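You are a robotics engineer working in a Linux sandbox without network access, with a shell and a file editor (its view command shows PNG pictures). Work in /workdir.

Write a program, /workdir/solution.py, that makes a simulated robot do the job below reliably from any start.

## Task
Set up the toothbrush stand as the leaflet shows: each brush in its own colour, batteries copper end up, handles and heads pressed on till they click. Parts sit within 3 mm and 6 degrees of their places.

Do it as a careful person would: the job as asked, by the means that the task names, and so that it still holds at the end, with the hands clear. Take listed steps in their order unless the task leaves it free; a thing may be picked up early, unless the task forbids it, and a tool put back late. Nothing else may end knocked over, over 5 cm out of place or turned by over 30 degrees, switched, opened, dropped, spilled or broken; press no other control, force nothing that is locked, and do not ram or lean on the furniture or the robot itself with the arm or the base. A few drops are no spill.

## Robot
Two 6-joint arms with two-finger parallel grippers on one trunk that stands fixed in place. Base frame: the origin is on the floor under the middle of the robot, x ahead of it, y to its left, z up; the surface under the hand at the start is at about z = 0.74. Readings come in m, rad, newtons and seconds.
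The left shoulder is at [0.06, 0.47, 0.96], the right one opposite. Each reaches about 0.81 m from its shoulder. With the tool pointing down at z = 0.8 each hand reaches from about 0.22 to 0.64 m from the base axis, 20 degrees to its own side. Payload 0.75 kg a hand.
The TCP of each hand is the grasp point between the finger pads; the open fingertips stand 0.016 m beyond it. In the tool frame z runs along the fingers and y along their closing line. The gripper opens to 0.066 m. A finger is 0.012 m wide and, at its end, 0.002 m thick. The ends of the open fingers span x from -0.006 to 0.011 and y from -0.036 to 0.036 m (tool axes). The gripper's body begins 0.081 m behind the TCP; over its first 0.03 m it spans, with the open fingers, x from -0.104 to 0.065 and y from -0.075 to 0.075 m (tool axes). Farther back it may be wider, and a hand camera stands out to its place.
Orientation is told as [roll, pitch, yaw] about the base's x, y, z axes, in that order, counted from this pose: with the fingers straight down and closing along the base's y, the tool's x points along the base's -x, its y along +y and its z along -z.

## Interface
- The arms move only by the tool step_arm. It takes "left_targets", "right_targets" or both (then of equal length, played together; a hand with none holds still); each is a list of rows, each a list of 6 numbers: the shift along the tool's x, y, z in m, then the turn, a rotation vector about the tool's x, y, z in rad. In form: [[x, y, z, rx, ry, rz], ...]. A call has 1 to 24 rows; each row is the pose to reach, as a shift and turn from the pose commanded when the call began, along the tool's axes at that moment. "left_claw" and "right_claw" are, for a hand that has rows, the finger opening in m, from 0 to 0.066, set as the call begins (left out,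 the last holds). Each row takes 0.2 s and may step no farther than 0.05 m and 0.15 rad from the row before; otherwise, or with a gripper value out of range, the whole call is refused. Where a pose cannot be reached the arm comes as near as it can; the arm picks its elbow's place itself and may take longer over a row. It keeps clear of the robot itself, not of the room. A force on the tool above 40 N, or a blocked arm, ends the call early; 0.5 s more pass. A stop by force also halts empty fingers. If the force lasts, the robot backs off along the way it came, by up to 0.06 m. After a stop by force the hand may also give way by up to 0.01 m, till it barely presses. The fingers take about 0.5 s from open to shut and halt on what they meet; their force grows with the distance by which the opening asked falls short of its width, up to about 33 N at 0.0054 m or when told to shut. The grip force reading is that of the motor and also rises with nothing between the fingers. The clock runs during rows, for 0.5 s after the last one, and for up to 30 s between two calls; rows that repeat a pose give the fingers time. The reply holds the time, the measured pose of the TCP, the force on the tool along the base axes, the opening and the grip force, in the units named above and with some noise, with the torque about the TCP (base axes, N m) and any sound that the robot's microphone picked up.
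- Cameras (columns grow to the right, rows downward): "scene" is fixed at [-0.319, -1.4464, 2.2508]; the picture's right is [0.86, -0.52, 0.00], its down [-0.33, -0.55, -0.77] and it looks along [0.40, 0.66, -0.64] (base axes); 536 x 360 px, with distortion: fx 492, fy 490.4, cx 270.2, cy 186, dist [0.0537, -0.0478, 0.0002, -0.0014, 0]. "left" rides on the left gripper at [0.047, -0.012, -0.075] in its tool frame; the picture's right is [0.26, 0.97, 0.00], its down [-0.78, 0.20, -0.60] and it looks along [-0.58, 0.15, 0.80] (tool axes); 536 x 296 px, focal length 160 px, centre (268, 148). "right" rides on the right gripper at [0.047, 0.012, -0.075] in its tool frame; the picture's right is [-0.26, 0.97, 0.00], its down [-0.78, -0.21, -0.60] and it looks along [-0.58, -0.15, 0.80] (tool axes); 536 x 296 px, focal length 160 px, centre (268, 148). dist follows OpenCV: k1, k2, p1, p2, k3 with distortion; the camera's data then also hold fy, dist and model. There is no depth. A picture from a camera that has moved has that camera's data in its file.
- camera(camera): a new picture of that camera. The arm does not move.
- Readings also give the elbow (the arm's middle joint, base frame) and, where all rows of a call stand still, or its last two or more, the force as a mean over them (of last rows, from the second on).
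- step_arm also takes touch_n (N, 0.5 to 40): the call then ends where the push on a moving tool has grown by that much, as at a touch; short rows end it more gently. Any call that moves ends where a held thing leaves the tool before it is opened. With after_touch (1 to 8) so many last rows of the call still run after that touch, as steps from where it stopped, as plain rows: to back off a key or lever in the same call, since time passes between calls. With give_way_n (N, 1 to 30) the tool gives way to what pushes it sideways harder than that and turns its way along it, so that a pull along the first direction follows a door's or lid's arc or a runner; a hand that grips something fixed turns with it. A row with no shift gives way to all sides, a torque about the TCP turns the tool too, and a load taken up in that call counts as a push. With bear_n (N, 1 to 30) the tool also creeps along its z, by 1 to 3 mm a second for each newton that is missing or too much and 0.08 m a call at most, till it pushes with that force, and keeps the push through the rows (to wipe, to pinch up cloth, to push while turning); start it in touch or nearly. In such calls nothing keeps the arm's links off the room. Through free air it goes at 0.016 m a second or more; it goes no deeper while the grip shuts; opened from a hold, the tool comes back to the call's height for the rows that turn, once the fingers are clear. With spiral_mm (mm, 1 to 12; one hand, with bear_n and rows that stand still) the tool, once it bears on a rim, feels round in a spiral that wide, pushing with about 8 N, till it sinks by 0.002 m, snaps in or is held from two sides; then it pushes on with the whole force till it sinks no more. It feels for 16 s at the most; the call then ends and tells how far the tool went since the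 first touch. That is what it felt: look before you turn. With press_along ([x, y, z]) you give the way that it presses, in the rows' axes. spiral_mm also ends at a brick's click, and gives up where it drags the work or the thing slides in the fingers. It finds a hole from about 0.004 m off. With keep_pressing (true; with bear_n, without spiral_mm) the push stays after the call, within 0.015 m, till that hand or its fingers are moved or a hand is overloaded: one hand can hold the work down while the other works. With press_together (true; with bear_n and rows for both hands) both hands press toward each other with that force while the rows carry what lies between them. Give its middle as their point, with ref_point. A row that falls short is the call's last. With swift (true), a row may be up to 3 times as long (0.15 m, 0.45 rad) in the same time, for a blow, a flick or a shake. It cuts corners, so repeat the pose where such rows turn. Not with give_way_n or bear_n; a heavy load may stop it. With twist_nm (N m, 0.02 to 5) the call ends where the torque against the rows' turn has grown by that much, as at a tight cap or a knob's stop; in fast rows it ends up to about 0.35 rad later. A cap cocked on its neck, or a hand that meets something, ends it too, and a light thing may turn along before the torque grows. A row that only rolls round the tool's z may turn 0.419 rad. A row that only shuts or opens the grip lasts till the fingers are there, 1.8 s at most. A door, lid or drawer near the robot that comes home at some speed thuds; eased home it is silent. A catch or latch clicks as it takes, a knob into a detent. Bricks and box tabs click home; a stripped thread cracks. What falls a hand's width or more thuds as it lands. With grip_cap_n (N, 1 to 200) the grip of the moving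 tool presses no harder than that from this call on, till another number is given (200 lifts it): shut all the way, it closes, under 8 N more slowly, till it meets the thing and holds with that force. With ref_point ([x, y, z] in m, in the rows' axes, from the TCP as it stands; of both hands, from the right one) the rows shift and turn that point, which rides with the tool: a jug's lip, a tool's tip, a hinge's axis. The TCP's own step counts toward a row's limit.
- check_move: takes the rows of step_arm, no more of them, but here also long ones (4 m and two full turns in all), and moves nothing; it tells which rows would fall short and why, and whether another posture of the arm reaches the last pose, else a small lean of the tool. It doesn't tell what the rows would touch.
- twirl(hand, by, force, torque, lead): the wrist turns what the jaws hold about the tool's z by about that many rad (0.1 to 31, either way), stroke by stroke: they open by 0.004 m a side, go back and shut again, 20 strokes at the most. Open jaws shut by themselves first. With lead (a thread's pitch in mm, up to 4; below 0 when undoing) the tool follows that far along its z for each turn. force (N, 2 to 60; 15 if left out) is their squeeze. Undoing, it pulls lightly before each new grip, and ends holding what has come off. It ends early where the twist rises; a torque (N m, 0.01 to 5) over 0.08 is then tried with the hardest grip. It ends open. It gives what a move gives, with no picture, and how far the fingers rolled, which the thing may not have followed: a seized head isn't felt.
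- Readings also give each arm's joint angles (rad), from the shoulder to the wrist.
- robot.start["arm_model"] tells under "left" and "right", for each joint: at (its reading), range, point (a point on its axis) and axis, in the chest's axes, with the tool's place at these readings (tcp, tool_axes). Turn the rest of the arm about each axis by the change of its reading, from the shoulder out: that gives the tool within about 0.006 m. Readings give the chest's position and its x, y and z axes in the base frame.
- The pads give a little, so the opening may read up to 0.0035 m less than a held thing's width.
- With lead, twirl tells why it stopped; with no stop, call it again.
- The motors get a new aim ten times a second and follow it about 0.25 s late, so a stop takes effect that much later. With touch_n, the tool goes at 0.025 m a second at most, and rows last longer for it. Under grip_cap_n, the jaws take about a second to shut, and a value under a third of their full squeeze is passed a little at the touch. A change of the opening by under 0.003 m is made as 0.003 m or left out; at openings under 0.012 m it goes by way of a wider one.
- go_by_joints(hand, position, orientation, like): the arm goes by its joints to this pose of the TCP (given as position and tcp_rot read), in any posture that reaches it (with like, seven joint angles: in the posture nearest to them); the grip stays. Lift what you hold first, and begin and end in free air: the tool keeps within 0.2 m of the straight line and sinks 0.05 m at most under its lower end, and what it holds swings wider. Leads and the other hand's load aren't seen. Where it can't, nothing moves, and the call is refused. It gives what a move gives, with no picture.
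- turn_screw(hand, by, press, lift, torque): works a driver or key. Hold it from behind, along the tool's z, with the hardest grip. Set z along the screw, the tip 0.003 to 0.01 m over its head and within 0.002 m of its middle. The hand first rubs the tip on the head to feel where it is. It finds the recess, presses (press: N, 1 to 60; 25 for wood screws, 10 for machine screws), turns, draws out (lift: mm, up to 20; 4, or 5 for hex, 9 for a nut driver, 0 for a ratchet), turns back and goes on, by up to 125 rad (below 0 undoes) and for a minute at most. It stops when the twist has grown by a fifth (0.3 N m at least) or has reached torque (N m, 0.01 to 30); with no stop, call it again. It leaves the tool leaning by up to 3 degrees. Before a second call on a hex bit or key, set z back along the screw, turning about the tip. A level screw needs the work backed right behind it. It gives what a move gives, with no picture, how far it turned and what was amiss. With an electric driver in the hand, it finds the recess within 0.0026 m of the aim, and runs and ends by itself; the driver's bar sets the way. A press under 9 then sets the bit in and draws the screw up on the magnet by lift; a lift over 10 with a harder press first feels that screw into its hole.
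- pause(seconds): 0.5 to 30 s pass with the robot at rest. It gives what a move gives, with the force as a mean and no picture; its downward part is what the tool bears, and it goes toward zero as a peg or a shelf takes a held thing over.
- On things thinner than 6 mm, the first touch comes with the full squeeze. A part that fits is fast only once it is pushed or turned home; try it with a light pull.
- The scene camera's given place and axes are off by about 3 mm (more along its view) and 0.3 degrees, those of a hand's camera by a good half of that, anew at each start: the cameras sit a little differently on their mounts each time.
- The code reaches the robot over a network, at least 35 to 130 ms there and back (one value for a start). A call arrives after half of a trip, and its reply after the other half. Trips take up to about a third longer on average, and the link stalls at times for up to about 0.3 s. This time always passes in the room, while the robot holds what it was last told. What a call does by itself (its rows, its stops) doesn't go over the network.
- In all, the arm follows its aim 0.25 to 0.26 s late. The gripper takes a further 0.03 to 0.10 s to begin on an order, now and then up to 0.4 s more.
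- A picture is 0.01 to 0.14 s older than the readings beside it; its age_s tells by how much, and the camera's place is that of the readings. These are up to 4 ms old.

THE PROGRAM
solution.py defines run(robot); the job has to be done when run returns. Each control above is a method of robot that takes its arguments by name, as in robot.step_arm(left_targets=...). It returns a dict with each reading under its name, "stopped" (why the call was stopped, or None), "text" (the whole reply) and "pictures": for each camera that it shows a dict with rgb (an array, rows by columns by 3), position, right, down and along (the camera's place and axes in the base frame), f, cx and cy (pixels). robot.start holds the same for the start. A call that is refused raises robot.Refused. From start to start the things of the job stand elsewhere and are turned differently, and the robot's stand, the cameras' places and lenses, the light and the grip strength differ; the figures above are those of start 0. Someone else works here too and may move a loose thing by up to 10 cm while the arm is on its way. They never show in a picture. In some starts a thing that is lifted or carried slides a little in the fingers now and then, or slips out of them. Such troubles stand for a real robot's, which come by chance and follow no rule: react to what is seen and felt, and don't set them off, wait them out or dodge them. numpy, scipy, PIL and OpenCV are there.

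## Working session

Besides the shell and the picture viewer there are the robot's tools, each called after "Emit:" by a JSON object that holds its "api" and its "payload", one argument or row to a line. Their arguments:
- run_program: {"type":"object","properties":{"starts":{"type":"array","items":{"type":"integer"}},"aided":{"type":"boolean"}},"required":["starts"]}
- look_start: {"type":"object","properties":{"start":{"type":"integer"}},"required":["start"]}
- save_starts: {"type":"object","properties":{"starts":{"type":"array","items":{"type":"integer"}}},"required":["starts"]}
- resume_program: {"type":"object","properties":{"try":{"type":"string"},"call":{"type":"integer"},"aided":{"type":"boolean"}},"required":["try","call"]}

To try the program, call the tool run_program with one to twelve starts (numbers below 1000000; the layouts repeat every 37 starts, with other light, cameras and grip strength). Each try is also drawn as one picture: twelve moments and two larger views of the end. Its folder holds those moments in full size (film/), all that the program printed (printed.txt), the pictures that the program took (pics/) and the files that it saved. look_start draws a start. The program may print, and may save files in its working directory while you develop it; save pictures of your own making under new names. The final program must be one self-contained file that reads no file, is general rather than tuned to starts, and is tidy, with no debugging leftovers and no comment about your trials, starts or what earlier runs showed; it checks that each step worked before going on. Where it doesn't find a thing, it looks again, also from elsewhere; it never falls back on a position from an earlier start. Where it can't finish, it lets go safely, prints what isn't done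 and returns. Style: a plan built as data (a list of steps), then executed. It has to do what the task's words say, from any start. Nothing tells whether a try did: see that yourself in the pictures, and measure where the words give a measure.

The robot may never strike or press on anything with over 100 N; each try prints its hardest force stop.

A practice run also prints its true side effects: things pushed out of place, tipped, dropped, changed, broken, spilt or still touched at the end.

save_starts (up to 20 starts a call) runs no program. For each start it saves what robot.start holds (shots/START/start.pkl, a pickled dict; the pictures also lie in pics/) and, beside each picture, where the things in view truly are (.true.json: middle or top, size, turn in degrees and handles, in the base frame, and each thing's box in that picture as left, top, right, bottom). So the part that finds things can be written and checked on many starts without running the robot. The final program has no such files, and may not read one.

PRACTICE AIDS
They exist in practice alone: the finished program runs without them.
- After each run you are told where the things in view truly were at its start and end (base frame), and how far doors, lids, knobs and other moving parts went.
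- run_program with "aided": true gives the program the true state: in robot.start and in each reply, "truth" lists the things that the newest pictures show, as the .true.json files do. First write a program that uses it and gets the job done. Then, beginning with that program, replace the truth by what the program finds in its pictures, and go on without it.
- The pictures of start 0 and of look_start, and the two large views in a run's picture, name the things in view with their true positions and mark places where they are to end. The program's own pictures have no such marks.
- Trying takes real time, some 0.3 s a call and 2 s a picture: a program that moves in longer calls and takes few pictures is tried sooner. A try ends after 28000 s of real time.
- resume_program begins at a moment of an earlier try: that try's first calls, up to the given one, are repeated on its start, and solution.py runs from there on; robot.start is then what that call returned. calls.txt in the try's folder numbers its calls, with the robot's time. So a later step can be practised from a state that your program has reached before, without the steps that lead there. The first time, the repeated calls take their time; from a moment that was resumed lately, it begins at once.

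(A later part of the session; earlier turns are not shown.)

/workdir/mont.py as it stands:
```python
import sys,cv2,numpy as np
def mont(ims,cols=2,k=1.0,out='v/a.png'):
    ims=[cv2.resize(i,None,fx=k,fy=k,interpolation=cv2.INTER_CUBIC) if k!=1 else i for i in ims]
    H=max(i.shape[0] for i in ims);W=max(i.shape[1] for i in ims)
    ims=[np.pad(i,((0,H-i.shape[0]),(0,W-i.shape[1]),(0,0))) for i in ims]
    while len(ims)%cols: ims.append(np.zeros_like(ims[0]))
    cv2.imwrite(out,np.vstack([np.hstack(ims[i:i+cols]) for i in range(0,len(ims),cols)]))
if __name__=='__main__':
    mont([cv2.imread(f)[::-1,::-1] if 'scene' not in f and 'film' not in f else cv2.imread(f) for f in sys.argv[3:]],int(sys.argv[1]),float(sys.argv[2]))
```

```bash
cd /workdir; cat src/g_plan.py; cat dev.py; cat j.py n.sh rp.py ed.py
```

```text
# ---------------------------------------------------------------- room to move

PLATFORM = np.array([0.185, 0.81])  # the front and the top of the plate that the arms stand on


def box_points(xs, ys, zs):
    spans = [np.linspace(a, b, int((b - a) / 14) + 2) for a, b in (xs, ys, zs)]
    return np.stack(np.meshgrid(*spans), -1).reshape(-1, 3) * MM


BLADE = np.array([FINGER[i] + (FINGER[i + 4] - FINGER[i]) * t for i in range(4) for t in np.linspace(0, 1, 12)])
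PALM = np.vstack([box_points((-35, 35), (-78, 78), (-94, -81)), box_points((45, 68), (-28, 28), (-105, -72)),
                  box_points((-115, -40), (-22, 22), (-113, -100)), box_points((-40, 40), (-40, 40), (-230, -217)),
                  box_points((-40, 40), (-40, 40), (-160, -147))])


def hand_points(gap, load=None):
    """Points on the hand, and on what it holds, in tool axes."""
    blade = BLADE + [0, gap / 2, 0]
    points = [PALM, blade, blade * [1, -1, 1]]
    if load:
        a, z = np.meshgrid(np.arange(8) * np.pi / 4, np.linspace(0, load.height, 6))
        points.append(load.p + np.c_[load.radius * np.cos(a.ravel()), load.radius * np.sin(a.ravel()), z.ravel()] @ load.R.T)
    return np.vstack(points)


def clearance(points, bodies):
    """The least distance from points to the robot's platform or to any of the bodies."""
    least = (points[:, ::2] - PLATFORM).max(1).min()
    for body in bodies:
        p, R = body.pose()
        local = (points - p) @ R
        if body.kind == "stand":
            gaps = (abs(local) - np.array([68, 135, 31]) * MM).max(1)
        else:
            radius = {"tube": 21 * MM, "head": 11 * MM}.get(body.kind, body.radius)
            gaps = np.maximum(np.hypot(local[:, 0], local[:, 1]) - radius, abs(local[:, 2] - body.height / 2) - body.height / 2)
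        least = min(least, gaps.min())
    return least


def awkwardness(arm, p, R, points=None, bodies=()):
    """A cost for a pose: stretched arm, straight or rolled wrist, little room. Infinite if it can't be had."""
    stretch = norm(p - 0.2 * R[:, 2] - arm.shoulder)
    room = 0.02 if points is None or stretch > 0.59 else clearance(p + points @ R.T, bodies)
    q = arm.joints_for(p, R) if stretch < 0.59 and room > 2 * MM else None
    if q is None or q[4] < 0.2:
        return np.inf
    excess = [(stretch - 0.53) / 0.025, (0.75 - q[4]) / 0.2, (abs(q[3]) - 0.9) / 0.4, (abs(q[5]) - 2.2) / 0.3,
              (0.02 - room) / 0.006]
    return float(np.sum(np.maximum(excess, 0) ** 2) + 0.1 * q[3] ** 2 + 0.1 * q[5] ** 2)


def holding(point, heading, lean):
    """The TCP pose that has the pads at a point."""
    R = tool_axes(heading, lean)
    return point - R @ PAD, R


def route(arm, p, R, bodies):
    """A joint path up, across and down to a pose: as low as leaves room, so that little can fall far."""
    (p0, R0), goal = arm.pose(), arm.joints_for(p, R)
    if goal is None:
        raise Trouble("a pose is out of the %s arm's reach" % arm.side)
    points = hand_points(OPEN if arm.held is None else arm.gap, arm.held)
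    best = (-np.inf, None)
    for height in np.arange(min(p0[2], p[2]), 1.12, 0.015):
        try:
            up = arm.line(p0 + UP * (height - p0[2]), R0, 0.025) if height > p0[2] + 0.004 else [arm.q]
            down = arm.line(p + UP * (height - p[2]), R, 0.02, goal)[::-1] if height > p[2] + 0.004 else []
        except Trouble:
            break
        down = down + [goal]
        n = int(max(abs(down[0] - up[-1]) / [0.06, 0.06, 0.06, 0.13, 0.13, 0.13])) + 2
        across = up[-1] + np.outer((1 - np.cos(np.linspace(0, np.pi, n + 3)[1:])) / 2, down[0] - up[-1])
        rooms = []
        for q in np.linspace(up[-1], down[0], 2 * n):
            p1, R1, _ = arm.true(q)
            world = p1 + points @ R1.T
            wanted = min(0.025, 0.008 + 0.3 * min(norm((p1 - p0) * FLAT), norm((p1 - p) * FLAT)))
            rooms.append(min(clearance(world, bodies), world[:, 2].min() - TABLE - TRAY) - wanted)
        if min(rooms) > best[0]:
            best = (min(rooms), up + list(across) + down[1:])
        if best[0] >= 0:
            break
    if best[0] < -0.012:
        raise Trouble("the %s arm finds no clear way" % arm.side)
    return best[1]


def slid(p, yaw, ring, end):
    """The stand's place and turn after a ring, free to turn in the fingers, is led to a point."""
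    point = p + spin(yaw) @ ring
    step = (end - point) / 20
    for _ in range(20):
        lever = spin(yaw) @ ring * FLAT
        yaw += np.cross(lever, step)[2] / (0.095 ** 2 + lever @ lever)
    return end - spin(yaw) @ ring, yaw


import pickle, traceback, time
LOG = dict(calls=[], snaps=[], notes=[], pics=0)
def NOTE(*a):
    f = lambda x: np.round(x, 3 if np.abs(x).max() < 2 and np.ndim(x) == 0 or np.abs(x).max() < 1 else 1).tolist() if isinstance(x, (np.ndarray, float, list)) and len(np.ravel(x)) else x
    LOG["notes"].append("%d " % len(LOG["calls"]) + " ".join(str(f(x)) for x in a))
def _state(job):
    al = [job.stand] + job.parts + [a.camera for a in job.arms.values()]
    par = lambda b: None if b.parent is None else b.parent.side if isinstance(b.parent, Arm) else al.index(b.parent)
    return dict(sunk={i: getattr(b, "sunk", -1) for i, b in enumerate(al)}, bodies=[(b.p, b.R, par(b), b.known, b.match, b.shown) for b in al], arms={s: (a.q, a.errors, a.gap, a.gain) for s, a in job.arms.items()})
def SNAP(job, view):
    LOG["snaps"].append(dict(call=len(LOG["calls"]), pic=view.picture["n"], side=view.arm.side, before=_state(job), cov=job.belief.cov.astype("f4") if KEEP_COV else None))
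def SEEN(job, view):
    LOG["snaps"][-1]["after"] = _state(job)
    bad = ["%s %.2f/%d" % (b.name, b.match, b.shown) for b in job.known() if b.shown > 20 and b.match < 0.45]
    if bad: NOTE("   snap", len(LOG["snaps"]) - 1, "poor:", "; ".join(bad))
KEEP_COV = True
class Spy:
    def __init__(s, robot): s.r = robot; s.start = robot.start; s.Refused = robot.Refused
    def __getattr__(s, name):
        def call(**k):
            r = getattr(s.r, name)(**k)
            if name == "camera":
                LOG["pics"] += 1; r["pictures"][k["camera"]]["n"] = LOG["pics"]
            LOG["calls"].append((name, {a: b for a, b in k.items() if "targets" not in a}, {a: b for a, b in r.items() if a not in ("pictures", "text")}))
            if r.get("stopped"): NOTE("STOP", r["stopped"])
            t = r.get("text", "")
            if "heard" in r: NOTE("HEARD", r["heard"])
            for w in ("short by",):
                if w in t: NOTE("TEXT", t[max(0, t.find(w) - 60):t.find(w) + 80].replace("\n", " ")); break
            return r
        return call
_send = Arm.send
def _logged_send(self, commands, claw=None, **o):
    q0 = self.q; c0 = self.command; t = _send(self, commands, claw, **o)
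    LOG.setdefault("sends", []).append((len(LOG["calls"]), self.side, q0, c0, self.command, self.q, self.friction.copy(), self.reply[self.side + "_contact_force"], self.reply[self.side + "_torque"], commands[max(-len(commands), -3)]))
    return t
Arm.send = _logged_send
import io, os, glob, types
class _P(pickle.Pickler):
    def persistent_id(s, o):
        if isinstance(o, Spy): return "robot"
        if isinstance(o, type) and globals().get(o.__name__) is o and o.__module__ == Body.__module__: return o.__name__
class _U(pickle.Unpickler):
    def persistent_load(s, n): return s.robot if n == "robot" else globals()[n]
def CHECKPOINT(job, *step):
    NOTE("==", *step); f = io.BytesIO(); _P(f).dump(job); LOG.setdefault("points", {})[len(LOG["calls"])] = (step, f.getvalue())
    if step == STOP_AT: raise Stop()
    LOG["step"] = step
RESUMED = None
class Stop(Exception): pass
_run = run
def run(robot):
    global RESUMED, PLAN
    t = time.time(); spy = Spy(robot); LOG["start"] = dict(robot.start)
    if RESUME:
        old = pickle.load(open(sorted(glob.glob("/workdir/runs/%s*" % RESUME[0]))[-1] + "/log.pkl", "rb"))
        step, blob = old["points"][RESUME[1]]; u = _U(io.BytesIO(blob)); u.robot = spy; RESUMED = u.load()
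        for b in [RESUMED.stand] + RESUMED.parts: b.pieces = pieces_of(b.kind, b.colour); b.__dict__.setdefault("sunk", 0.011 if b.kind in ("battery", "tube") or b.parent else -1)
        PLAN = PLAN[PLAN.index(step):]; spy.start = LOG["start"] = old["start"]; LOG["calls"] = [("old", {}, {})] * RESUME[1]
        if ONLY: PLAN = ONLY
    try:
        _run(spy)
    except Stop:
        pass
    except Exception:
        NOTE(traceback.format_exc()[-900:]); print(traceback.format_exc()[-200:])
    if "truth" in LOG["start"]:
        LOG["end"] = robot.camera(camera="scene")["truth"]; LOG["pics"] += 1
    NOTE("real", time.time() - t, "cpu", time.process_time())
    pickle.dump(LOG, open("log.pkl", "wb")); open("notes.txt", "w").write("\n".join(LOG["notes"]) + "\n")
"summary of runs: j.py RUN"
import pickle,glob,sys,numpy as np,re,collections
def local(T):
    S=[t for t in T if 'stand' in t['name']]
    if not S: return 'no stand'
    S=S[0]; a=np.radians(S['yaw']+90); R=np.array([[np.cos(a),np.sin(a)],[-np.sin(a),np.cos(a)]]); out=collections.defaultdict(list)
    Z=dict(timer=798.5,tube=818.5,beaker=796.5,cup=777.5,battery=785,handle=842,head=913)
    for t in T:
        k=t['name'].split()[-1]
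        if k not in Z: continue
        p=R@(np.array(t['centre'][:2])-S['centre'][:2])*1e3
        G={'timer':[(32,90)],'tube':[(32,5)],'beaker':[(32,-88)]}.get(k,[(-38,y) for y in (97.5,32.5,-32.5,-97.5)])
        d=min(np.hypot(*(p-g)) for g in G); dz=t['centre'][2]*1e3-Z[k]
        if d>60 and t['tilt']<5: continue
        out[k].append('%.1f'%d+('/%+d'%(t['yaw']-S['yaw']) if k in('tube','handle','head') else '')+('z%+.0f'%dz if abs(dz)>1.2 else '')+('t%d'%t['tilt'] if t['tilt']>1 else ''))
    return ' '.join(k+':'+','.join(v) for k,v in out.items())
for d in sorted(glob.glob('/workdir/runs/%s*'%sys.argv[1])):
    try: L=pickle.load(open(d+'/log.pkl','rb'))
    except Exception as e: print(d,e); continue
    N=L['notes']; print(d.split('/')[-1],L.get('step'),N[-1][:40],'|',open(d+'/printed.txt').read().strip()[-150:])
    pk=[];cur=None
    for n in N:
        w=n.split()
        if w[1]=='==': cur=[w[3][:3] if w[2]=='fit' else w[2],0]; pk.append(cur)
        if w[1] in('hover','stroke'): cur[1]+=1
    print('   tries',' '.join('%s%d'%tuple(x) for x in pk if x[1]>1),'| held moved',' '.join('%s@%s'%(n.split()[-1],n.split()[0]) for n in N if ' moved ' in n and float(n.split()[-1])>=1.5))
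    for n in N:
        if re.search('STOP|TEXT|HEARD (?!snap)|TROUBLE|Error',n): print('   ',n[:170])
    if 'end' in L: print('   ',local(L['end']))
    last={}
    for i,(n,k,r) in enumerate(L['calls'],1):
        for t in r.get('truth',[]):
            if t['name'].split()[-1] in ('stand','timer','tube','beaker','board') or 'tooth' not in t['name'] and 'brush' not in t['name'] and 'cup' not in t['name']:
                c=np.array(t['centre']); o=last.get(t['name'])
                step=[x for x in N if ' == ' in x and int(x.split()[0])<=i][-1]
                if o is not None and .008<np.linalg.norm(c-o[1])<.13 and t['name'].split()[-1] not in step and not('drag' in step) and not any(' == drag' in x and o[0]-70<int(x.split()[0])<i for x in N if 'stand' not in t['name'] and 'board' not in t['name']): print('    moved',t['name'],o[0],i,((c-o[1])*1e3).round(),step)
                last[t['name']]=(i,c)
#!/bin/bash
# n.sh RUN from to [grep -v pattern]
d=$(ls -d /workdir/runs/${1/./}* | tail -1); awk -v a=${2:-0} -v b=${3:-99999} '($1>=a && $1<=b) || $1 !~ /^[0-9]+$/' $d/notes.txt | cut -c1-150 | grep -Ev "${4:-zzzz}"
"replay tools: python3 rp.py RUN k1 k2 ... draws snapshots"
import pickle,types,glob,time,sys,os
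for f in sorted(glob.glob('/workdir/src/*.py')): exec(''.join(l for l in open(f) if not l.endswith('  #D\n')))
from mont import mont
from PIL import Image
def rundir(r): return sorted(glob.glob('/workdir/runs/%s*'%r))[-1] if r!='.' else sorted(glob.glob('/workdir/runs/*'))[-1]
class Replay:
    def __init__(s,r):
        s.dir=rundir(r); s.L=pickle.load(open(s.dir+'/log.pkl','rb')); s.job=Job(types.SimpleNamespace(start=s.L['start']))
        s.pics=[f for f in sorted(glob.glob(s.dir+'/pics/*.png'),key=lambda f:int(os.path.basename(f).split('_')[0])) if not os.path.basename(f).startswith('000')]
    def load(s,k,when='after'):
        sn=s.L['snaps'][k]; job=s.job; st=sn.get(when,sn['before']); al=[job.stand]+job.parts+[a.camera for a in job.arms.values()]
        for a in job.arms.values(): a.q,a.errors,a.gap,a.gain=st['arms'][a.side]; a.held=None
        for b,(p,R,par,kn,m,sh) in zip(al,st['bodies']):
            b.p,b.R,b.known,b.match,b.shown=p,R,kn,m,sh; b.parent=None if par is None else job.arms[par] if isinstance(par,str) else al[par]
            if isinstance(par,str) and b.kind!='camera': job.arms[par].held=b
        for i,x in st.get('sunk',{}).items(): al[i].sunk=x
        if sn['cov'] is not None: job.belief.cov=sn['cov'].astype(float)+1e-12*np.eye(len(sn['cov']))
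        pic=dict(s.L['start']['pictures'][sn['side']]); pic['rgb']=np.array(Image.open(s.pics[sn['pic']-1-s.L['pics']]).convert('RGB'))
        return View(job.arms[sn['side']],pic)
def draw(v,bodies,k=2,crop=None):
    im=cv2.resize(v.picture['rgb'][...,::-1],None,fx=k,fy=k,interpolation=cv2.INTER_CUBIC); v.aim()
    for b,pc,X,uv,n in v.outlines(bodies):
        for q in uv: cv2.circle(im,tuple(np.rint((q+.5)*k-.5).astype(int)),0 if k<4 else 1,(255,255,255) if k<4 else (255,0,255),-1)
    im=im[::-1,::-1]
    if crop: im=im[int(crop[1]*k):int(crop[3]*k),int(crop[0]*k):int(crop[2]*k)]
    return im.copy()
if __name__=='__main__':
    R=Replay(sys.argv[1]); mode=sys.argv[2]; ims=[]
    for k in sys.argv[3:]:
        if k[0]=='c': k=[i for i,sn in enumerate(R.L['snaps']) if sn['call']<=int(k[1:])][-1]
        v=R.load(int(k)); im=draw(v,R.job.known(),*{'w':(1.25,None),'m':(2,(100,70,436,296)),'z':(4,(188,130,348,296))}[mode]); cv2.putText(im,'%s c%d'%(k,R.L['snaps'][int(k)]['call']),(3,14),0,.5,(0,255,255)); ims.append(im)
    mont(ims,3 if len(ims)>4 or len(ims)==3 else 2)
def sub(f,a,b):
    f='/workdir/src/'+[x for x in __import__('os').listdir('/workdir/src') if x.startswith(f)][0] if len(f)==1 else f
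    s=open(f).read(); assert s.count(a)==1,(f,s.count(a),a); open(f,'w').write(s.replace(a,b))
def between(f,a,b,new):
    f='/workdir/src/'+[x for x in __import__('os').listdir('/workdir/src') if x.startswith(f)][0] if len(f)==1 else f
    s=open(f).read(); i=s.index(a); j=s.index(b,i) if b else len(s); open(f,'w').write(s[:i]+new+s[j:])
```

```bash
cd /workdir; cat src/h_job.py
```

```text
# ---------------------------------------------------------------- the job

# For each kind: the hand, the height of the pads on it, its width there, the liked lean,
# whether its front must face the stand's, how deep it goes in, and the push that seats it.
KINDS = {
    "timer": dict(veer=105, hand="left", grip=78, width=30, lean=20, faced=False, rims=[8], push=3),
    "tube": dict(veer=0, hand="right", grip=52, width=30, lean=35, faced=True, rims=[8], push=3),
    "beaker": dict(veer=105, hand="left", grip=70, width=56, lean=20, faced=False, rims=[8], push=3),
    "cup": dict(veer=105, hand="left", grip=30, width=25, lean=12, faced=False, rims=[15], push=3),
    "battery": dict(veer=105, hand="left", grip=47, width=14, lean=12, faced=False, rims=[40], push=3),
    "handle": dict(veer=45, hand="right", grip=45, width=25, lean=5, faced=True, rims=[20, 10], push=20),
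    "head": dict(veer=0, hand="right", grip=15, width=14, lean=5, faced=True, rims=[18.5], push=20),
}
SPOTS = {"left": [(0.56, 0.38), (0.68, 0.38), (0.56, 0.52), (0.56, 0.24), (0.38, 0.4), (0.35, 0.15), (0.6, 0.08)],
         "right": [(0.45, -0.28), (0.58, -0.28), (0.5, -0.42), (0.5, -0.14), (0.3, -0.35), (0.35, -0.1), (0.62, -0.08)]}


class Job:
    def __init__(self, robot):
        self.belief = Belief()
        self.arms = {side: Arm(robot, side, self.belief) for side in ("left", "right")}
        self.stand = Body(self.belief, "stand")
        self.parts = [Body(self.belief, kind) for kind in ("beaker", "timer", "tube")]
        self.parts += [Body(self.belief, kind, colour) for kind in ("handle", "cup", "head") for colour in RINGS]
        self.parts += [Body(self.belief, "battery") for _ in RINGS]
        self.seated, self.bench = {}, {"left": (0.32, 0.04, 3 * DEG)}

    def known(self, *but):
        return [body for body in [self.stand] + self.parts if body.known and body not in but]

    # ---- moving and looking

    def travel(self, arm, p, R, claw=None):
        arm.follow(route(arm, p, R, self.known(arm.held)), claw)

    def park(self, arm):
        p = np.array([0.3, 0.45 * arm.sign, 1.0])
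        if norm(arm.pose()[0] - p) > 0.06:
            self.travel(arm, p, tool_axes(0, 0), OPEN)

    def use(self, side):
        self.park(self.arms["left" if side == "right" else "right"])
        return self.arms[side]

    def look(self, arm, view=None, guide=None):
        """Take a picture and bring the belief up to it; things that don't fit it get no say."""
        view = view or View(arm, arm.picture())
        bodies, before = self.known(), self.belief.save()
        SNAP(self, view)  #D
        view.fit(bodies, guide=guide)
        misfits = [body for body in bodies if body.shown > 20 and body.match < 0.45]
        if misfits:
            self.belief.restore(before)
            view.fit(bodies, misfits, None if self.stand in misfits else guide)
        SEEN(self, view)  #D
        return view

    def face(self, arm, point, distance, veer=0.0, lean=20 * DEG):
        """Bring the camera to where it shows a point below the fingers."""
        best, points = (np.inf,), hand_points(OPEN)
        for heading in bearing(point - arm.shoulder) + veer + np.arange(-60, 61, 15) * DEG:
            for tilt in np.arange(0, 61, 10) * DEG:
                R = tool_axes(heading, tilt)
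                p = point - R @ np.array([0.032 - 0.2 * distance, 0, distance])
                cost = (wrap(heading - bearing(point - arm.shoulder) - veer) / 0.4) ** 2 + ((tilt - lean) / 0.3) ** 2
                if cost < best[0]:
                    best = min(best, (cost + awkwardness(arm, p, R, points, self.known()), p, R), key=lambda c: c[0])
        if best[0] == np.inf:
            raise Trouble("the %s hand can't look there" % arm.side)
        self.travel(arm, *best[1:], OPEN)

    def sight_stand(self, arm):
        """Find the stand in a new picture, wherever in it it is."""
        view, stand = View(arm, arm.picture()), self.stand
        score, p, R = search_stand(view)
        NOTE("stand score", round(score, 2))  #D
        if score < 0.3:
            return False
        if not stand.known:
            stand.put(p, R, spread([60, 60, 0.1], [0.05, 0.05, 20]))
        self.look(arm, view, stand_guide(view, stand, p, R))
        if stand.match > 0.6:
            layers, numbers = view.paint(self.known())
            pixels = view.picture["rgb"][cv2.erode((numbers == 0).astype("u1"), np.ones((7, 7))) > 0]
            pixels = pixels[(pixels.max(1) < 245) & (pixels.max(1) > 50)]
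            if len(pixels) > 300:
                arm.gain = pixels.mean() / pixels.mean(0)
        return stand.match > 0.6

    def find_stand(self, arm):
        spots = [self.stand.p] * self.stand.known + [np.array([x, y, TABLE]) for x in (0.54, 0.36) for y in (0, 0.15, -0.15)]
        for spot in spots:
            self.face(arm, spot, 0.27, arm.sign * 30 * DEG, 15 * DEG)
            if self.sight_stand(arm):
                return
        raise Trouble("the stand is not to be seen")

    def calibrate(self):
        for side in self.arms:
            arm = self.use(side)
            self.find_stand(arm)
            for distance, veer, lean in (0.2, -10, 25), (0.15, 45, 35), (0.14, 10, 45):
                self.face(arm, self.stand.p + UP * SLAB, distance, arm.sign * veer * DEG, lean * DEG)
                self.sight_stand(arm)
        self.home = (*self.stand.p[:2], self.stand.yaw())

    def survey(self, side):
        """Look over one side of the table till all parts for that hand are found."""
        arm, views = self.use(side), []
        for spot in SPOTS[side]:
            missing = [part for part in self.parts if not part.known and KINDS[part.kind]["hand"] == side]
            if not missing:
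                return
            self.face(arm, np.array([*spot, TABLE + 0.03]), 0.22, -arm.sign * 10 * DEG * (-1) ** len(views), 25 * DEG)
            views.append(self.look(arm))
            for part in missing if len(views) > 1 else []:
                score, foot, _ = search_part(views, part, self.known())
                NOTE("found", part.name, round(score, 2), foot)  #D
                if score > 0.38:
                    part.put(foot, np.eye(3), spread([5, 5, 0.3], [0.2, 0.2, 0.1]))
                    part.sunk = 14 * MM if part.kind in ("battery", "tube") else -1
            self.look(arm, views[-1])
        raise Trouble("some parts are not to be seen")

    def face_rows(self):
        """The parts on a tray face the same way as its rows."""
        rows = [np.array([part.p for part in self.parts if part.kind == kind]) for kind in ("handle", "head")]
        along = np.linalg.svd(np.vstack([row - row.mean(0) for row in rows]))[2][0]
        for part in self.parts:
            if KINDS[part.kind]["faced"]:
                part.R = spin(bearing(along * np.sign(along[1])) - np.pi / 2)
        x, y, _ = rows[1][rows[1][:, 1].argmax()] + np.array([-48, 34, 0]) * MM  # the board's near corner
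        self.bench["right"] = (0.318, max(y + 0.16 - 0.4 * (x - 0.318), -0.02), 22 * DEG)

    # ---- moving the stand

    def drag(self, side):
        """Slide the stand, ring by ring, to where that hand reaches all of it."""
        stand, (*place, yaw) = self.stand, self.bench[side]
        goal = np.array([*place, TABLE])

        def off(p, angle):
            return np.hypot(norm(p - goal), 0.12 * (angle - yaw))

        if off(stand.p, stand.yaw()) < 0.025:
            return
        for _ in range(8):
            NOTE("drag left", (goal - stand.p) * 1e3, (yaw - stand.yaw()) / DEG)  #D
            if off(stand.p, stand.yaw()) < 0.014:
                return
            strokes = []
            for at in RINGS.values():
                ring = np.array([*at, 31]) * MM
                start, end = stand.p + stand.R @ ring, goal + spin(yaw) @ ring
                end = start + (end - start) * min(1, 0.14 / norm(end - start))
                after = slid(stand.p, stand.yaw(), ring, end)
                strokes.append((off(*after) + 0.1 * abs(after[1] - yaw), ring, end, after[1]))
            if not any(self.stroke(*stroke[1:]) for stroke in sorted(strokes, key=lambda stroke: stroke[0])):
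                raise Trouble("no hand can take the stand")
        raise Trouble("the stand does not come to its place")

    def stroke(self, ring, end, yaw):
        """Take the stand by a ring and bring that to a point. False if no hand can."""
        stand, best = self.stand, (np.inf,)
        others = [body for body in self.known(stand) if not (body.parent and norm((body.p - ring) * FLAT) < 9 * MM)]
        for arm in self.arms.values():
            for lean in np.array([15, 25, 35, 45, 58]) * DEG:
                for heading in np.arange(-90, 91, 15) * DEG:
                    cost = (lean / 0.6) ** 2 + (arm.pose()[0][1] * arm.sign > 0.3)
                    for point, points, bodies in (stand.p + stand.R @ ring, hand_points(0.046), others), (end, PALM, []):
                        cost += awkwardness(arm, *holding(point, heading, lean), points, bodies) if cost < best[0] else 0
                    best = min(best, (cost, arm, heading, lean), key=lambda choice: choice[0])
        if best[0] > 8:
            return False
        _, arm, heading, lean = best
        NOTE("stroke", best[0], arm.side, ring * 1e3, heading / DEG, lean / DEG, "expect", yaw / DEG)  #D

        def grasp():
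            return holding(stand.p + stand.R @ ring, heading, lean)

        self.use(arm.side)
        p, R = grasp()
        self.travel(arm, p + UP * 0.04, R, 0.046)
        self.look(arm)
        self.approach(arm, grasp, 0.04, 2 * MM)
        arm.grip(0)
        p, R = holding(end, heading, lean)
        arm.move(p, R, 0.008, force=unit((p - arm.pose()[0]) * FLAT) * 4)
        NOTE("dragged", arm.gap, (arm.pose()[0] - p) * 1e3)  #D
        arm.grip(0.046)
        p, R = arm.pose()
        foot = (p + R @ PAD - spin(yaw) @ ring) * FLAT + UP * TABLE
        stand.put(foot, spin(yaw), spread([5, 5, 0.1], [0.05, 0.05, 15]), pivot=p)
        arm.move(p + UP * 0.08)
        if not self.sight_stand(arm):
            self.find_stand(arm)
        return True

    # ---- taking and placing

    def approach(self, arm, grasp, height, within=1.2 * MM):
        """Come down on a grasp from above and centre on it."""
        p, R = grasp()
        if norm((arm.pose()[0] - p) * FLAT) > 2.5 * MM:
            arm.move(p + UP * height * 0.9, R)
        arm.move(p + UP * 2 * MM, R, 0.012)
        for _ in range(3):
            self.look(arm)
            p, R = grasp()
            miss = arm.pose()[0] - p
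            NOTE("approach miss", miss @ R * 1e3)  #D
            if abs(miss @ R[:, 1]) < within and norm(miss) < 2 * within:
                break
            arm.nudge(p, [-miss] * 2)

    def seat(self, kind, place):
        """Where a part's foot belongs, and what it goes into or onto."""
        if kind in REAR_RINGS or kind == "cup":
            at = RINGS[place] if kind == "cup" else REAR_RINGS[kind]
            return self.stand.p + self.stand.R @ (np.array([*at, 0]) * MM + UP * SLAB), self.stand
        below, height = {"battery": ("cup", 3), "handle": ("cup", 33), "head": ("handle", 85.5)}[kind]
        base = self.seated[below, place]
        p, R = base.pose()
        return p + R[:, 2] * height * MM, base

    def choose_grip(self, arm, part, place):
        spec, (seat, base) = KINDS[part.kind], self.seat(part.kind, place)
        points, grip = hand_points(spec["width"] * MM + 0.016), UP * spec["grip"] * MM
        ends = ((part.p + grip, part.yaw()), (seat + grip + UP * spec["rims"][0] * MM / 2, self.stand.yaw()))
        headings = np.arange(-spec["veer"], spec["veer"] + 1, 15) * DEG
        others, best = self.known(part, base, self.stand), (np.inf,)
        for lean in np.arange(0, 46, 5) * DEG:
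            cost = ((lean / DEG - spec["lean"]) / 12) ** 2
            if cost < best[0]:
                here, there = (np.array([awkwardness(arm, *holding(point, yaw + heading, lean), points, others)
                                         for heading in headings]) for point, yaw in ends)
                i, j = [np.argmin(here + there)] * 2 if spec["faced"] else (here.argmin(), there.argmin())
                best = min(best, (cost + here[i] + there[j], headings[i], headings[j], lean))
        if best[0] == np.inf:
            raise Trouble("the %s hand can't bring the %s to its place" % (arm.side, part.name))
        NOTE("grip", part.name, np.r_[best[0], np.array(best[1:]) / DEG])  #D
        return best[1:]

    def take(self, arm, part, heading, lean):
        spec = KINDS[part.kind]
        heading += part.yaw()

        def grasp():
            return holding(part.p + UP * spec["grip"] * MM, heading, lean)

        height, (p, R) = part.height - spec["grip"] * MM + 0.028, grasp()
        self.travel(arm, p + UP * height, R, spec["width"] * MM + 0.02)
        part.blur(spread([1, 1, 0], 0))
        self.look(arm)
        if part.match < 0.5:
            raise Trouble("the %s is not where it was" % part.name)
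        self.approach(arm, grasp, height)
        arm.grip(0, grip_cap_n=25 if part.kind in ("beaker", "tube") else 200)
        NOTE("gap", arm.gap, arm.reply[arm.side + "_grasp_force"])  #D
        if abs(arm.gap - spec["width"] * MM) > 0.008:
            raise Trouble("the fingers missed the %s" % part.name)
        p, R = arm.pose()
        foot = part.p - R[:, 1] * ((part.p + UP * spec["grip"] * MM - p) @ R[:, 1])
        axes = turn(np.cross(UP, unit(UP - R[:, 1] * R[2, 1]))) @ part.R
        part.put(foot, axes, spread([1, 0.2, 1], [0.4, 2, 0.4]), arm, PAD)
        arm.held, part.sunk = part, -1
        arm.move(p + UP * 0.025, step=0.01)
        self.check_hold(arm)

    def check_hold(self, arm):
        """Measure how the part sits in the fingers now."""
        part, view = arm.held, View(arm, arm.picture())
        before, (foot, axes) = self.belief.save(), part.pose()
        part.blur(spread([1, 0.1, 5], [0.3, 6, 0.3]), PAD)
        view.fit([part])
        if part.match < 0.55:
            self.belief.restore(before)
            part.put(*search_held(view, part)[1:], spread([1, 0.1, 2], [0.3, 3, 0.3]), arm, PAD)
            view.fit([part])
            NOTE("searched", part.match)  #D
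        moved = norm(view.project(part.pose()[0]) - view.project(foot))
        if moved < 1.5:
            self.belief.restore(before)
            part.loosen(0.3)
        self.look(arm, view)
        NOTE("held", part.p * 1e3, np.arctan2(-part.R[0, 2], -part.R[2, 2]) / DEG, part.match, "moved", moved)  #D

    def touched(self, part, base, place, height):
        """The part is known to rest so high over its seat."""
        twist, foot = part.twist() - base.twist(), part.pose()[0]
        miss = height - (foot - self.seat(part.kind, place)[0])[2]
        self.belief.observe((twist[:3] - skew(foot) @ twist[3:])[2:], [miss], [1 * MM])

    def insert(self, arm, part, place, heading):
        spec, base = KINDS[part.kind], self.seat(part.kind, place)[1]
        rims = np.array(spec["rims"]) * MM

        def tool(height, ahead=0.0):
            """The TCP pose that has the part upright, so high over its seat."""
            R = spin(self.stand.yaw()) @ part.R.T
            if not spec["faced"]:
                R = spin(self.stand.yaw() + heading + np.pi / 2 - bearing(R[:, 1])) @ R
            return self.seat(part.kind, place)[0] + UP * height + np.cross(R[:, 1], UP) * ahead - R @ part.p, R

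        def miss():
            return part.pose()[0] - self.seat(part.kind, place)[0]

        def descend(height, aside=0, **options):
            """Centre the part, with a small offset, then lower it to a height over its seat."""
            shift, drop = aside - miss() * FLAT, height - miss()[2]
            shifts = shift + np.outer(np.linspace(0, drop, int(abs(drop) / (1.5 * MM)) + 2), UP)
            arm.nudge(part.pose()[0], np.vstack([shifts[:1], shifts]), **options)

        for attempt in range(15):
            if attempt % 3 == 0:
                self.travel(arm, *tool(rims[0] + 0.035, 0.01))
                self.check_hold(arm)
                arm.move(*tool(rims[0] + 0.016), 0.01)
                arm.move(*tool(rims[0] + 0.008), 0.003)
                descend(rims[0] + 0.004)
                rim = rims[0]
            self.look(arm)
            NOTE("hover", miss() * 1e3, part.match)  #D
            aside = spin(2.4 * attempt)[:, 0] * 0.7 * MM * max(0, attempt - 2) ** 0.5
            for rim in rims[rims <= rim]:
                descend(max(rim - 0.009, 0) if rim == rims[-1] else rim - 0.006, aside, force=np.zeros(3))
                NOTE("down", miss() * 1e3, aside * 1e3)  #D
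                if miss()[2] > rim - 3.5 * MM:
                    break
            else:
                break
            part.loosen(0.5)
            self.stand.loosen(0.5)
            self.touched(part, base, place, rim - 0.5 * MM)
            self.look(arm)  #D
            NOTE("  seen", miss() * 1e3, part.match)  #D
            arm.nudge(part.pose()[0], [UP * (rim + 0.004 - miss()[2])] * 2)
        else:
            raise Trouble("the %s does not go in" % part.name)
        part.sunk = rims[0] + 3 * MM if spec["push"] < 5 else -1
        self.stand.loosen(0.5)
        self.look(arm)  #D
        NOTE("  seen", miss() * 1e3, part.match)  #D
        low = 7 * MM if part.kind == "battery" else 0
        p, R = arm.pose()
        p = p + UP * (low - miss()[2])
        arm.move(p, R, 0.004, force=np.zeros(3))
        for push in () if low else (3,) if spec["push"] < 5 else (4, 8, 12, 16, 20, 24):
            arm.follow(arm.line(p, R, 0.004) * 3, force=-UP * push)
            NOTE("push", push, miss() * 1e3, arm.reply[arm.side + "_contact_force"], arm.heard)  #D
            if arm.heard or arm.reply["stopped"]:
                break
        arm.grip(0)
        part.loosen(1)
        self.look(arm)  #D
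        NOTE("  seen", miss() * 1e3, part.match)  #D
        arm.held = None
        arm.grip(arm.gap + 0.016)
        part.put(self.seat(part.kind, place)[0], spin(part.yaw()), spread([0.7, 0.7, 1], [0.5, 0.5, 2]), self.stand)
        self.seated[part.kind, place] = part
        self.withdraw(arm, part)
        self.look(arm)
        NOTE("placed", part.name, part.p * 1e3, part.match)  #D

    def withdraw(self, arm, part):
        """Lift the open fingers off a part; where the arm is too stretched for that, draw them back."""
        p, R = arm.pose()
        above = p * FLAT + UP * (part.pose()[0][2] + part.height + 0.03)
        if norm(above - 0.2 * R[:, 2] - arm.shoulder) > 0.575:
            above = p + UP * 0.012 - np.cross(R[:, 1], UP) * 0.04
        arm.move(above, step=0.012)

    def fit(self, kind, place):
        arm = self.use(KINDS[kind]["hand"])
        part = min((part for part in self.parts if part.kind == kind and part.colour in (None, place)
                    and part.parent is None), key=lambda part: part.p[1])
        taking, placing, lean = self.choose_grip(arm, part, place)
        self.take(arm, part, taking, lean)
        self.insert(arm, part, place, placing)


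PLAN = ([("calibrate",), ("survey", "right"), ("face_rows",), ("survey", "left"), ("drag", "left")]
        + [("fit", kind, None) for kind in ("beaker", "timer", "tube")]
        + [("fit", kind, colour) for kind in ("cup", "battery") for colour in reversed(RINGS)]
        + [("drag", "right")]
        + [("fit", kind, colour) for kind in ("handle", "head") for colour in RINGS]
        + [("use", "left")])


def run(robot):
    job = Job(robot)
    job = RESUMED or job  #D
    for name, *details in PLAN:
        CHECKPOINT(job, name, *details)  #D
        try:
            getattr(job, name)(*details)
        except Trouble as trouble:
            print("Not done:", name, details, trouble)
            return
```

```bash
cd /workdir; ls runs | tail -8; ls runs/018_start1; ./n.sh 018_start1 225 300; echo; ./n.sh 018_start1 520 999 | tail -12;  ./n.sh 018_start5 500 999 | tail -8; grep found runs/018_start[15]/notes.txt | grep -E "head|batt" | cut -c1-120
```

```text
016_start0
017_start0
018_start1
018_start2
018_start3
018_start4
018_start5
018_start6
calls.txt
film
film.png
log.pkl
notes.txt
pics
printed.txt
solution.py
226 placed pink cup [-38.1, 32.7, 15.9] 0.946
226 == fit cup blue
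226 grip blue cup [0.8, -15.0, 15.0, 20.0]
232 approach miss [0.5, -0.5, -1.5]
233 gap 0.024 22.7
235 held [13.2, -0.2, 35.7] 19.3 0.941 moved 0.83
238 held [13.3, -0.1, 35.5] 19.4 0.658 moved 0.246
242 hover [-0.8, 1.2, 17.9] 0.791
243 down [1.7, 0.6, 6.1] [0.0, 0.0, 0.0]
244   seen [1.9, 0.4, 6.4] 0.867
246 push 3 [1.2, 1.2, -0.1] [1.9, -3.3, -0.1] 
248   seen [1.6, 1.3, -0.0] 0.951
251 placed blue cup [-38.5, 97.4, 15.2] 0.935
251 == fit battery yellow
251 grip battery [0.1, -15.0, -45.0, 15.0]
255 approach miss [-2.0, -0.3, -3.3]
257 approach miss [-0.7, -0.4, -1.5]
258 gap 0.013 22.8
260 held [23.8, -0.4, 53.9] 24.6 0.804 moved 10.8
263 held [23.3, -0.3, 56.1] 23.3 0.505 moved 0.971
267    snap 100 poor: battery 0.45/110
267 hover [-0.2, -1.8, 45.2] 0.445
268 down [0.7, -0.1, 31.9] [0.0, 0.0, 0.0]
269   seen [0.5, -0.7, 31.3] 0.2
272   seen [5.6, -9.5, 29.7] 0.8
275 placed battery [-38.9, -96.3, 16.6] 0.588
275 == fit battery green
275 grip battery [0.0, -15.0, -60.0, 10.0]
280 approach miss [-0.379, -0.913, -0.954]
281 gap 0.013 23.0
283 held [17.7, 0.3, 62.3] 15.3 0.632 moved 10.1
286 held [8.8, 1.0, 67.3] 5.2 0.697 moved 9.0
290 hover [0.2, -1.3, 44.7] 0.626
291 down [0.7, -0.1, 32.3] [0.0, 0.0, 0.0]
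292   seen [-0.0, -0.6, 31.9] 0.857
295   seen [3.2, -7.0, 21.3] 0.286
298 placed battery [-38.5, -32.4, 18.0] 1.0
298 == fit battery pink
298 grip battery [0.0, 0.0, -60.0, 10.0]

569 down [-0.6, 0.2, 10.7] [0.0, 0.0, 0.0]
570   seen [-0.3, 0.2, 11.0] 0.0
572 push 4 [0.4, 0.8, 1.8] [-1.6, -4.4, 12.3] 
573 HEARD snap
573 push 8 [0.3, -0.0, -2.0] [-1.7, -4.6, 11.5] snap
575   seen [0.9, 0.2, -1.2] 0.0
578    snap 203 poor: green head 0.33/104
578 placed green head [-37.4, -32.7, 134.0] 0.327
578 == fit head yellow
578 grip yellow head [1.4, 0.0, 0.0, 0.0]
580    snap 204 poor: yellow head 0.31/133
580 real 721.5 cpu 41.0
548 push 4 [0.397, -0.267, -0.634] [-2.3, -5.0, 8.4] snap
550   seen [0.773, -0.479, -0.487] 0.0
553    snap 195 poor: green head 0.38/108
553 placed green head [-37.6, -32.4, 133.9] 0.38
553 == fit head yellow
553 grip yellow head [1.6, 0.0, 0.0, 0.0]
555    snap 196 poor: yellow head 0.36/135
555 real 660.7 cpu 39.0
runs/018_start1/notes.txt:22 found blue head 0.38 [0.407, -0.367, 0.748]
runs/018_start1/notes.txt:22 found pink head 0.45 [0.425, -0.304, 0.748]
runs/018_start1/notes.txt:22 found green head 0.6 [0.425, -0.241, 0.748]
runs/018_start1/notes.txt:22 found yellow head 0.5 [0.422, -0.181, 0.748]
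runs/018_start1/notes.txt:24 found blue head 0.59 [0.425, -0.37, 0.748]
runs/018_start1/notes.txt:29 found battery 0.26 [0.72, 0.691, 0.748]
runs/018_start1/notes.txt:29 found battery 0.26 [0.72, 0.691, 0.748]
runs/018_start1/notes.txt:29 found battery 0.26 [0.72, 0.691, 0.748]
runs/018_start1/notes.txt:29 found battery 0.26 [0.72, 0.691, 0.748]
runs/018_start1/notes.txt:31 found battery 0.61 [0.579, 0.288, 0.748]
runs/018_start1/notes.txt:31 found battery 0.26 [0.72, 0.691, 0.748]
runs/018_start1/notes.txt:31 found battery 0.26 [0.72, 0.691, 0.748]
runs/018_start1/notes.txt:31 found battery 0.26 [0.72, 0.691, 0.748]
runs/018_start1/notes.txt:33 found battery 0.7 [0.555, 0.345, 0.748]
runs/018_start1/notes.txt:33 found battery 0.67 [0.533, 0.405, 0.748]
runs/018_start1/notes.txt:33 found battery 0.61 [0.515, 0.465, 0.748]
runs/018_start5/notes.txt:23 found blue head 0.38 [0.419, -0.376, 0.748]
runs/018_start5/notes.txt:23 found pink head 0.52 [0.422, -0.313, 0.748]
runs/018_start5/notes.txt:23 found green head 0.61 [0.422, -0.25, 0.748]
runs/018_start5/notes.txt:23 found yellow head 0.61 [0.422, -0.19, 0.748]
runs/018_start5/notes.txt:28 found battery 0.56 [0.549, 0.481, 0.748]
runs/018_start5/notes.txt:28 found battery 0.27 [0.717, 0.628, 0.748]
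runs/018_start5/notes.txt:28 found battery 0.27 [0.717, 0.628, 0.748]
runs/018_start5/notes.txt:28 found battery 0.27 [0.717, 0.628, 0.748]
runs/018_start5/notes.txt:30 found battery 0.17 [0.72, 0.679, 0.748]
runs/018_start5/notes.txt:30 found battery 0.17 [0.72, 0.679, 0.748]
runs/018_start5/notes.txt:30 found battery 0.17 [0.72, 0.679, 0.748]
runs/018_start5/notes.txt:32 found battery 0.66 [0.555, 0.354, 0.748]
runs/018_start5/notes.txt:32 found battery 0.65 [0.555, 0.42, 0.748]
runs/018_start5/notes.txt:32 found battery 0.65 [0.552, 0.294, 0.748]
```

```bash
cd /workdir; python3 rp.py 018_start1 m c257 c260 c263 c267 c269 c272 c275 c283 c286
```

```text
(no output)
```

View /workdir/v/a.png

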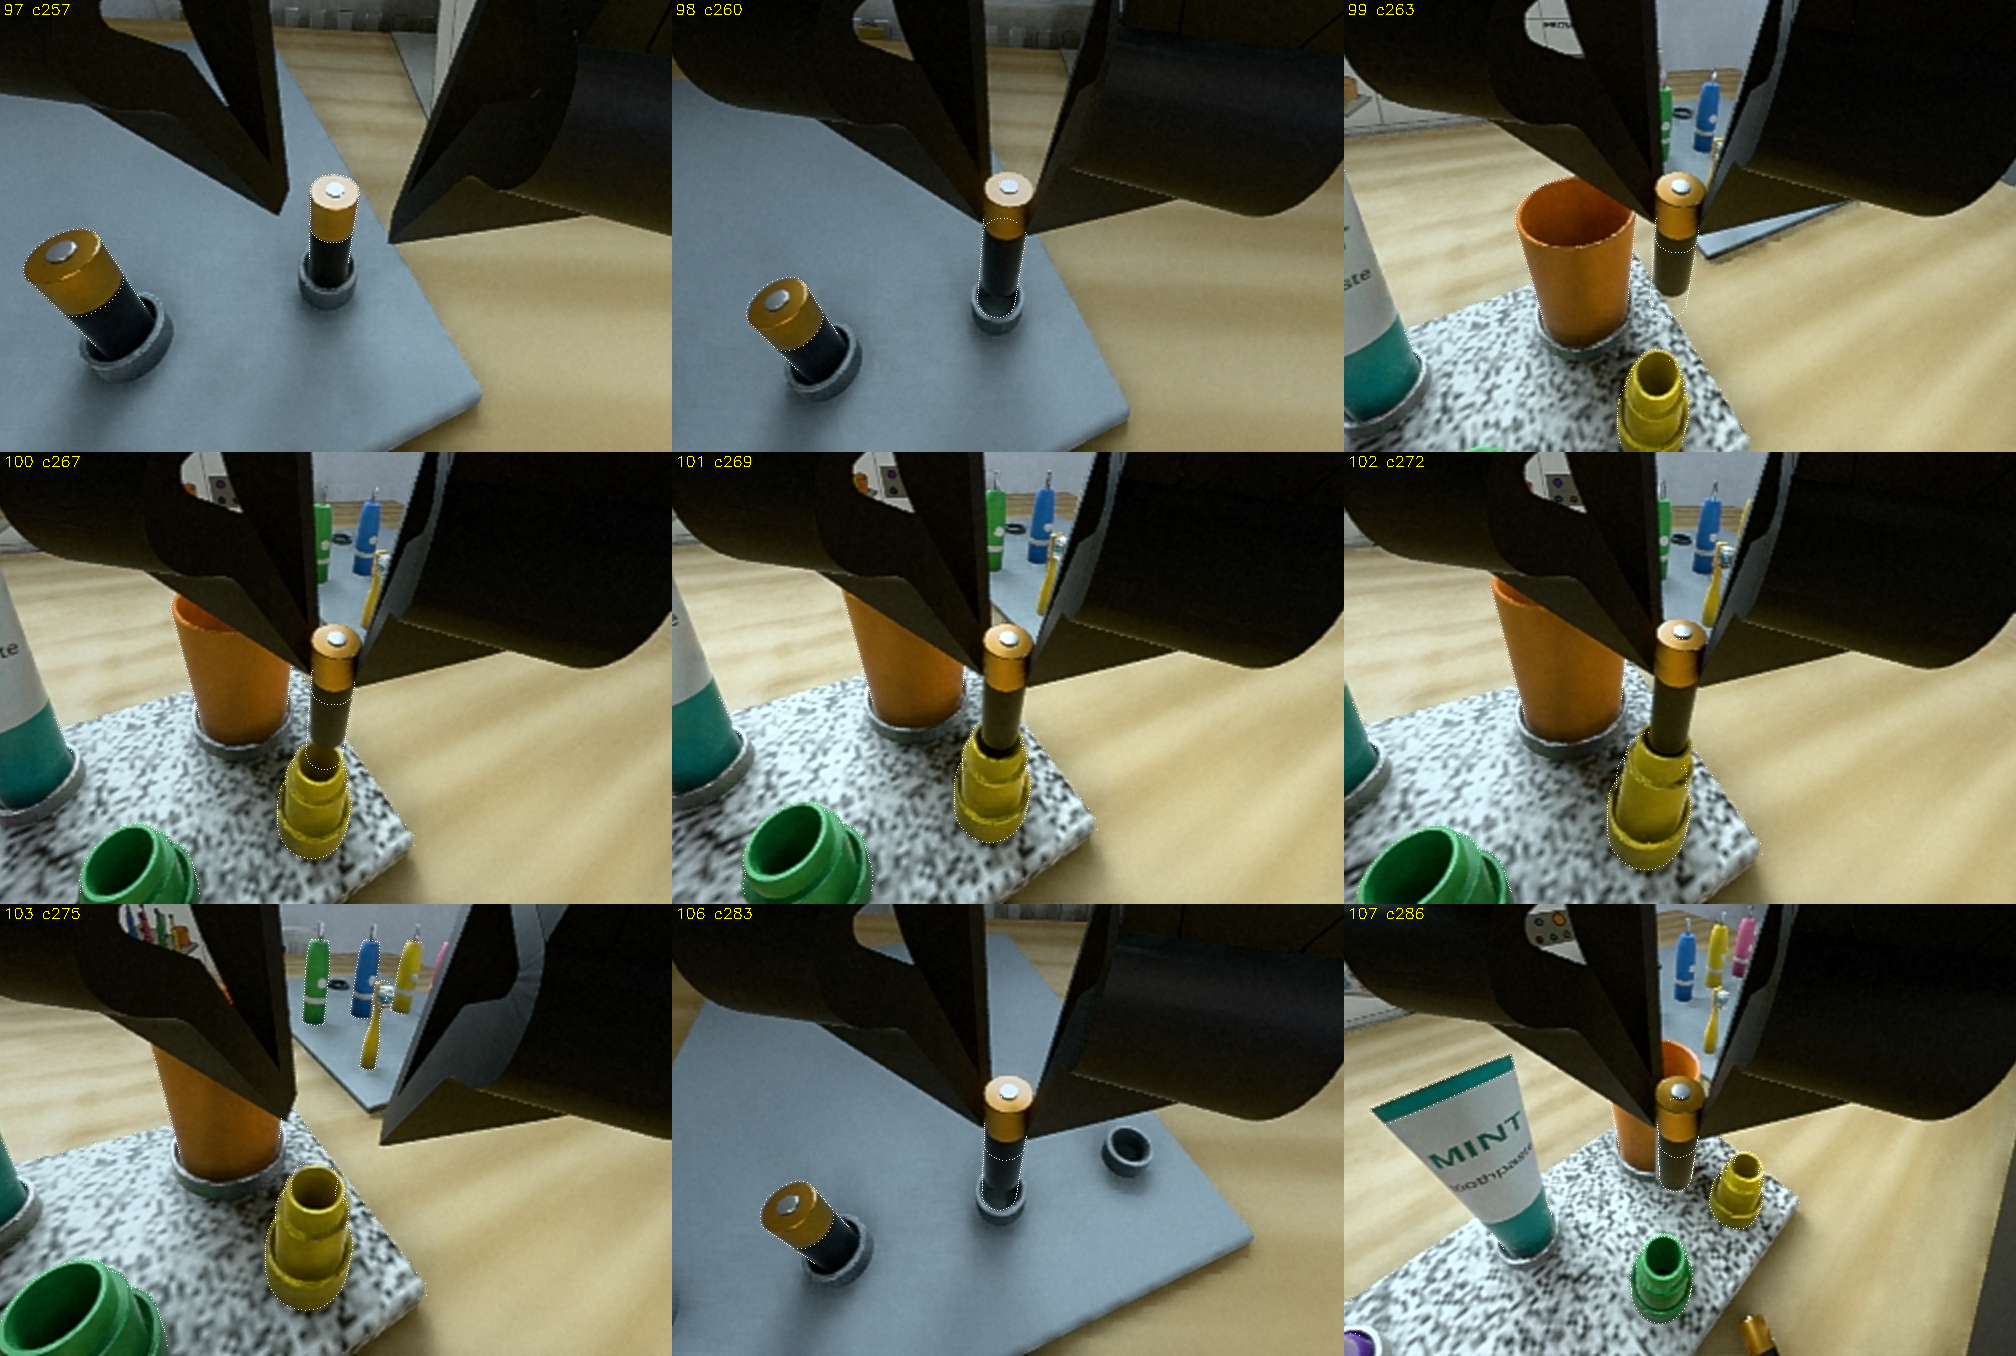

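```bash
cd /workdir; python3 rp.py 018_start1 m c557 c560 c568 c570 c578 c580; cp v/a.png v/b.png;  python3 rp.py 018_start5 m c532 c535 c543 c546 c553 c555; ./n.sh 018_start4 85 135 'seen'; cat runs/018_start[46]/printed.txt
```

```text
89 placed beaker [31.7, -88.5, 15.4] 0.711
89 == fit timer None
89 grip timer [8.6, -15.0, 15.0, 40.0]
94 approach miss [-0.8, 1.0, -2.2]
96 approach miss [1.8, -0.7, 1.5]
98 approach miss [2.2, 1.1, 1.2]
100 gap 0.028 30.0
102 held [54.7, 1.0, 66.9] 38.3 0.939 moved 1.003
105 held [52.8, 0.9, 68.7] 36.5 0.539 moved 3.4
109 hover [-0.9, -0.9, 14.0] 0.596
110 down [4.9, -2.3, 10.4] [0.0, 0.0, 0.0]
113 hover [3.1, -4.4, 16.3] 0.652
114 down [4.7, -1.7, 8.9] [-0.0, 0.0, 0.0]
117 hover [2.0, -3.6, 15.8] 0.688
118 down [4.3, -1.4, 8.4] [0.0, -0.0, 0.0]
122 held [58.1, 2.1, 64.1] 41.5 0.623 moved 1.064
126 hover [-1.6, 0.9, 10.1] 0.661
127 down [4.2, 0.5, 7.6] [0.426, 0.556, 0.0]
130 hover [1.1, -2.6, 14.9] 0.692
131 down [1.9, -2.0, 8.1] [-0.975, -0.173, 0.0]
134 hover [-1.2, -1.1, 11.9] 0.704
135 down [5.0, -1.3, 8.1] [1.0, -0.7, 0.0]
Not done: fit ['cup', 'green'] the green cup is not where it was
Not done: fit ['cup', 'blue'] the blue cup is not where it was
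```

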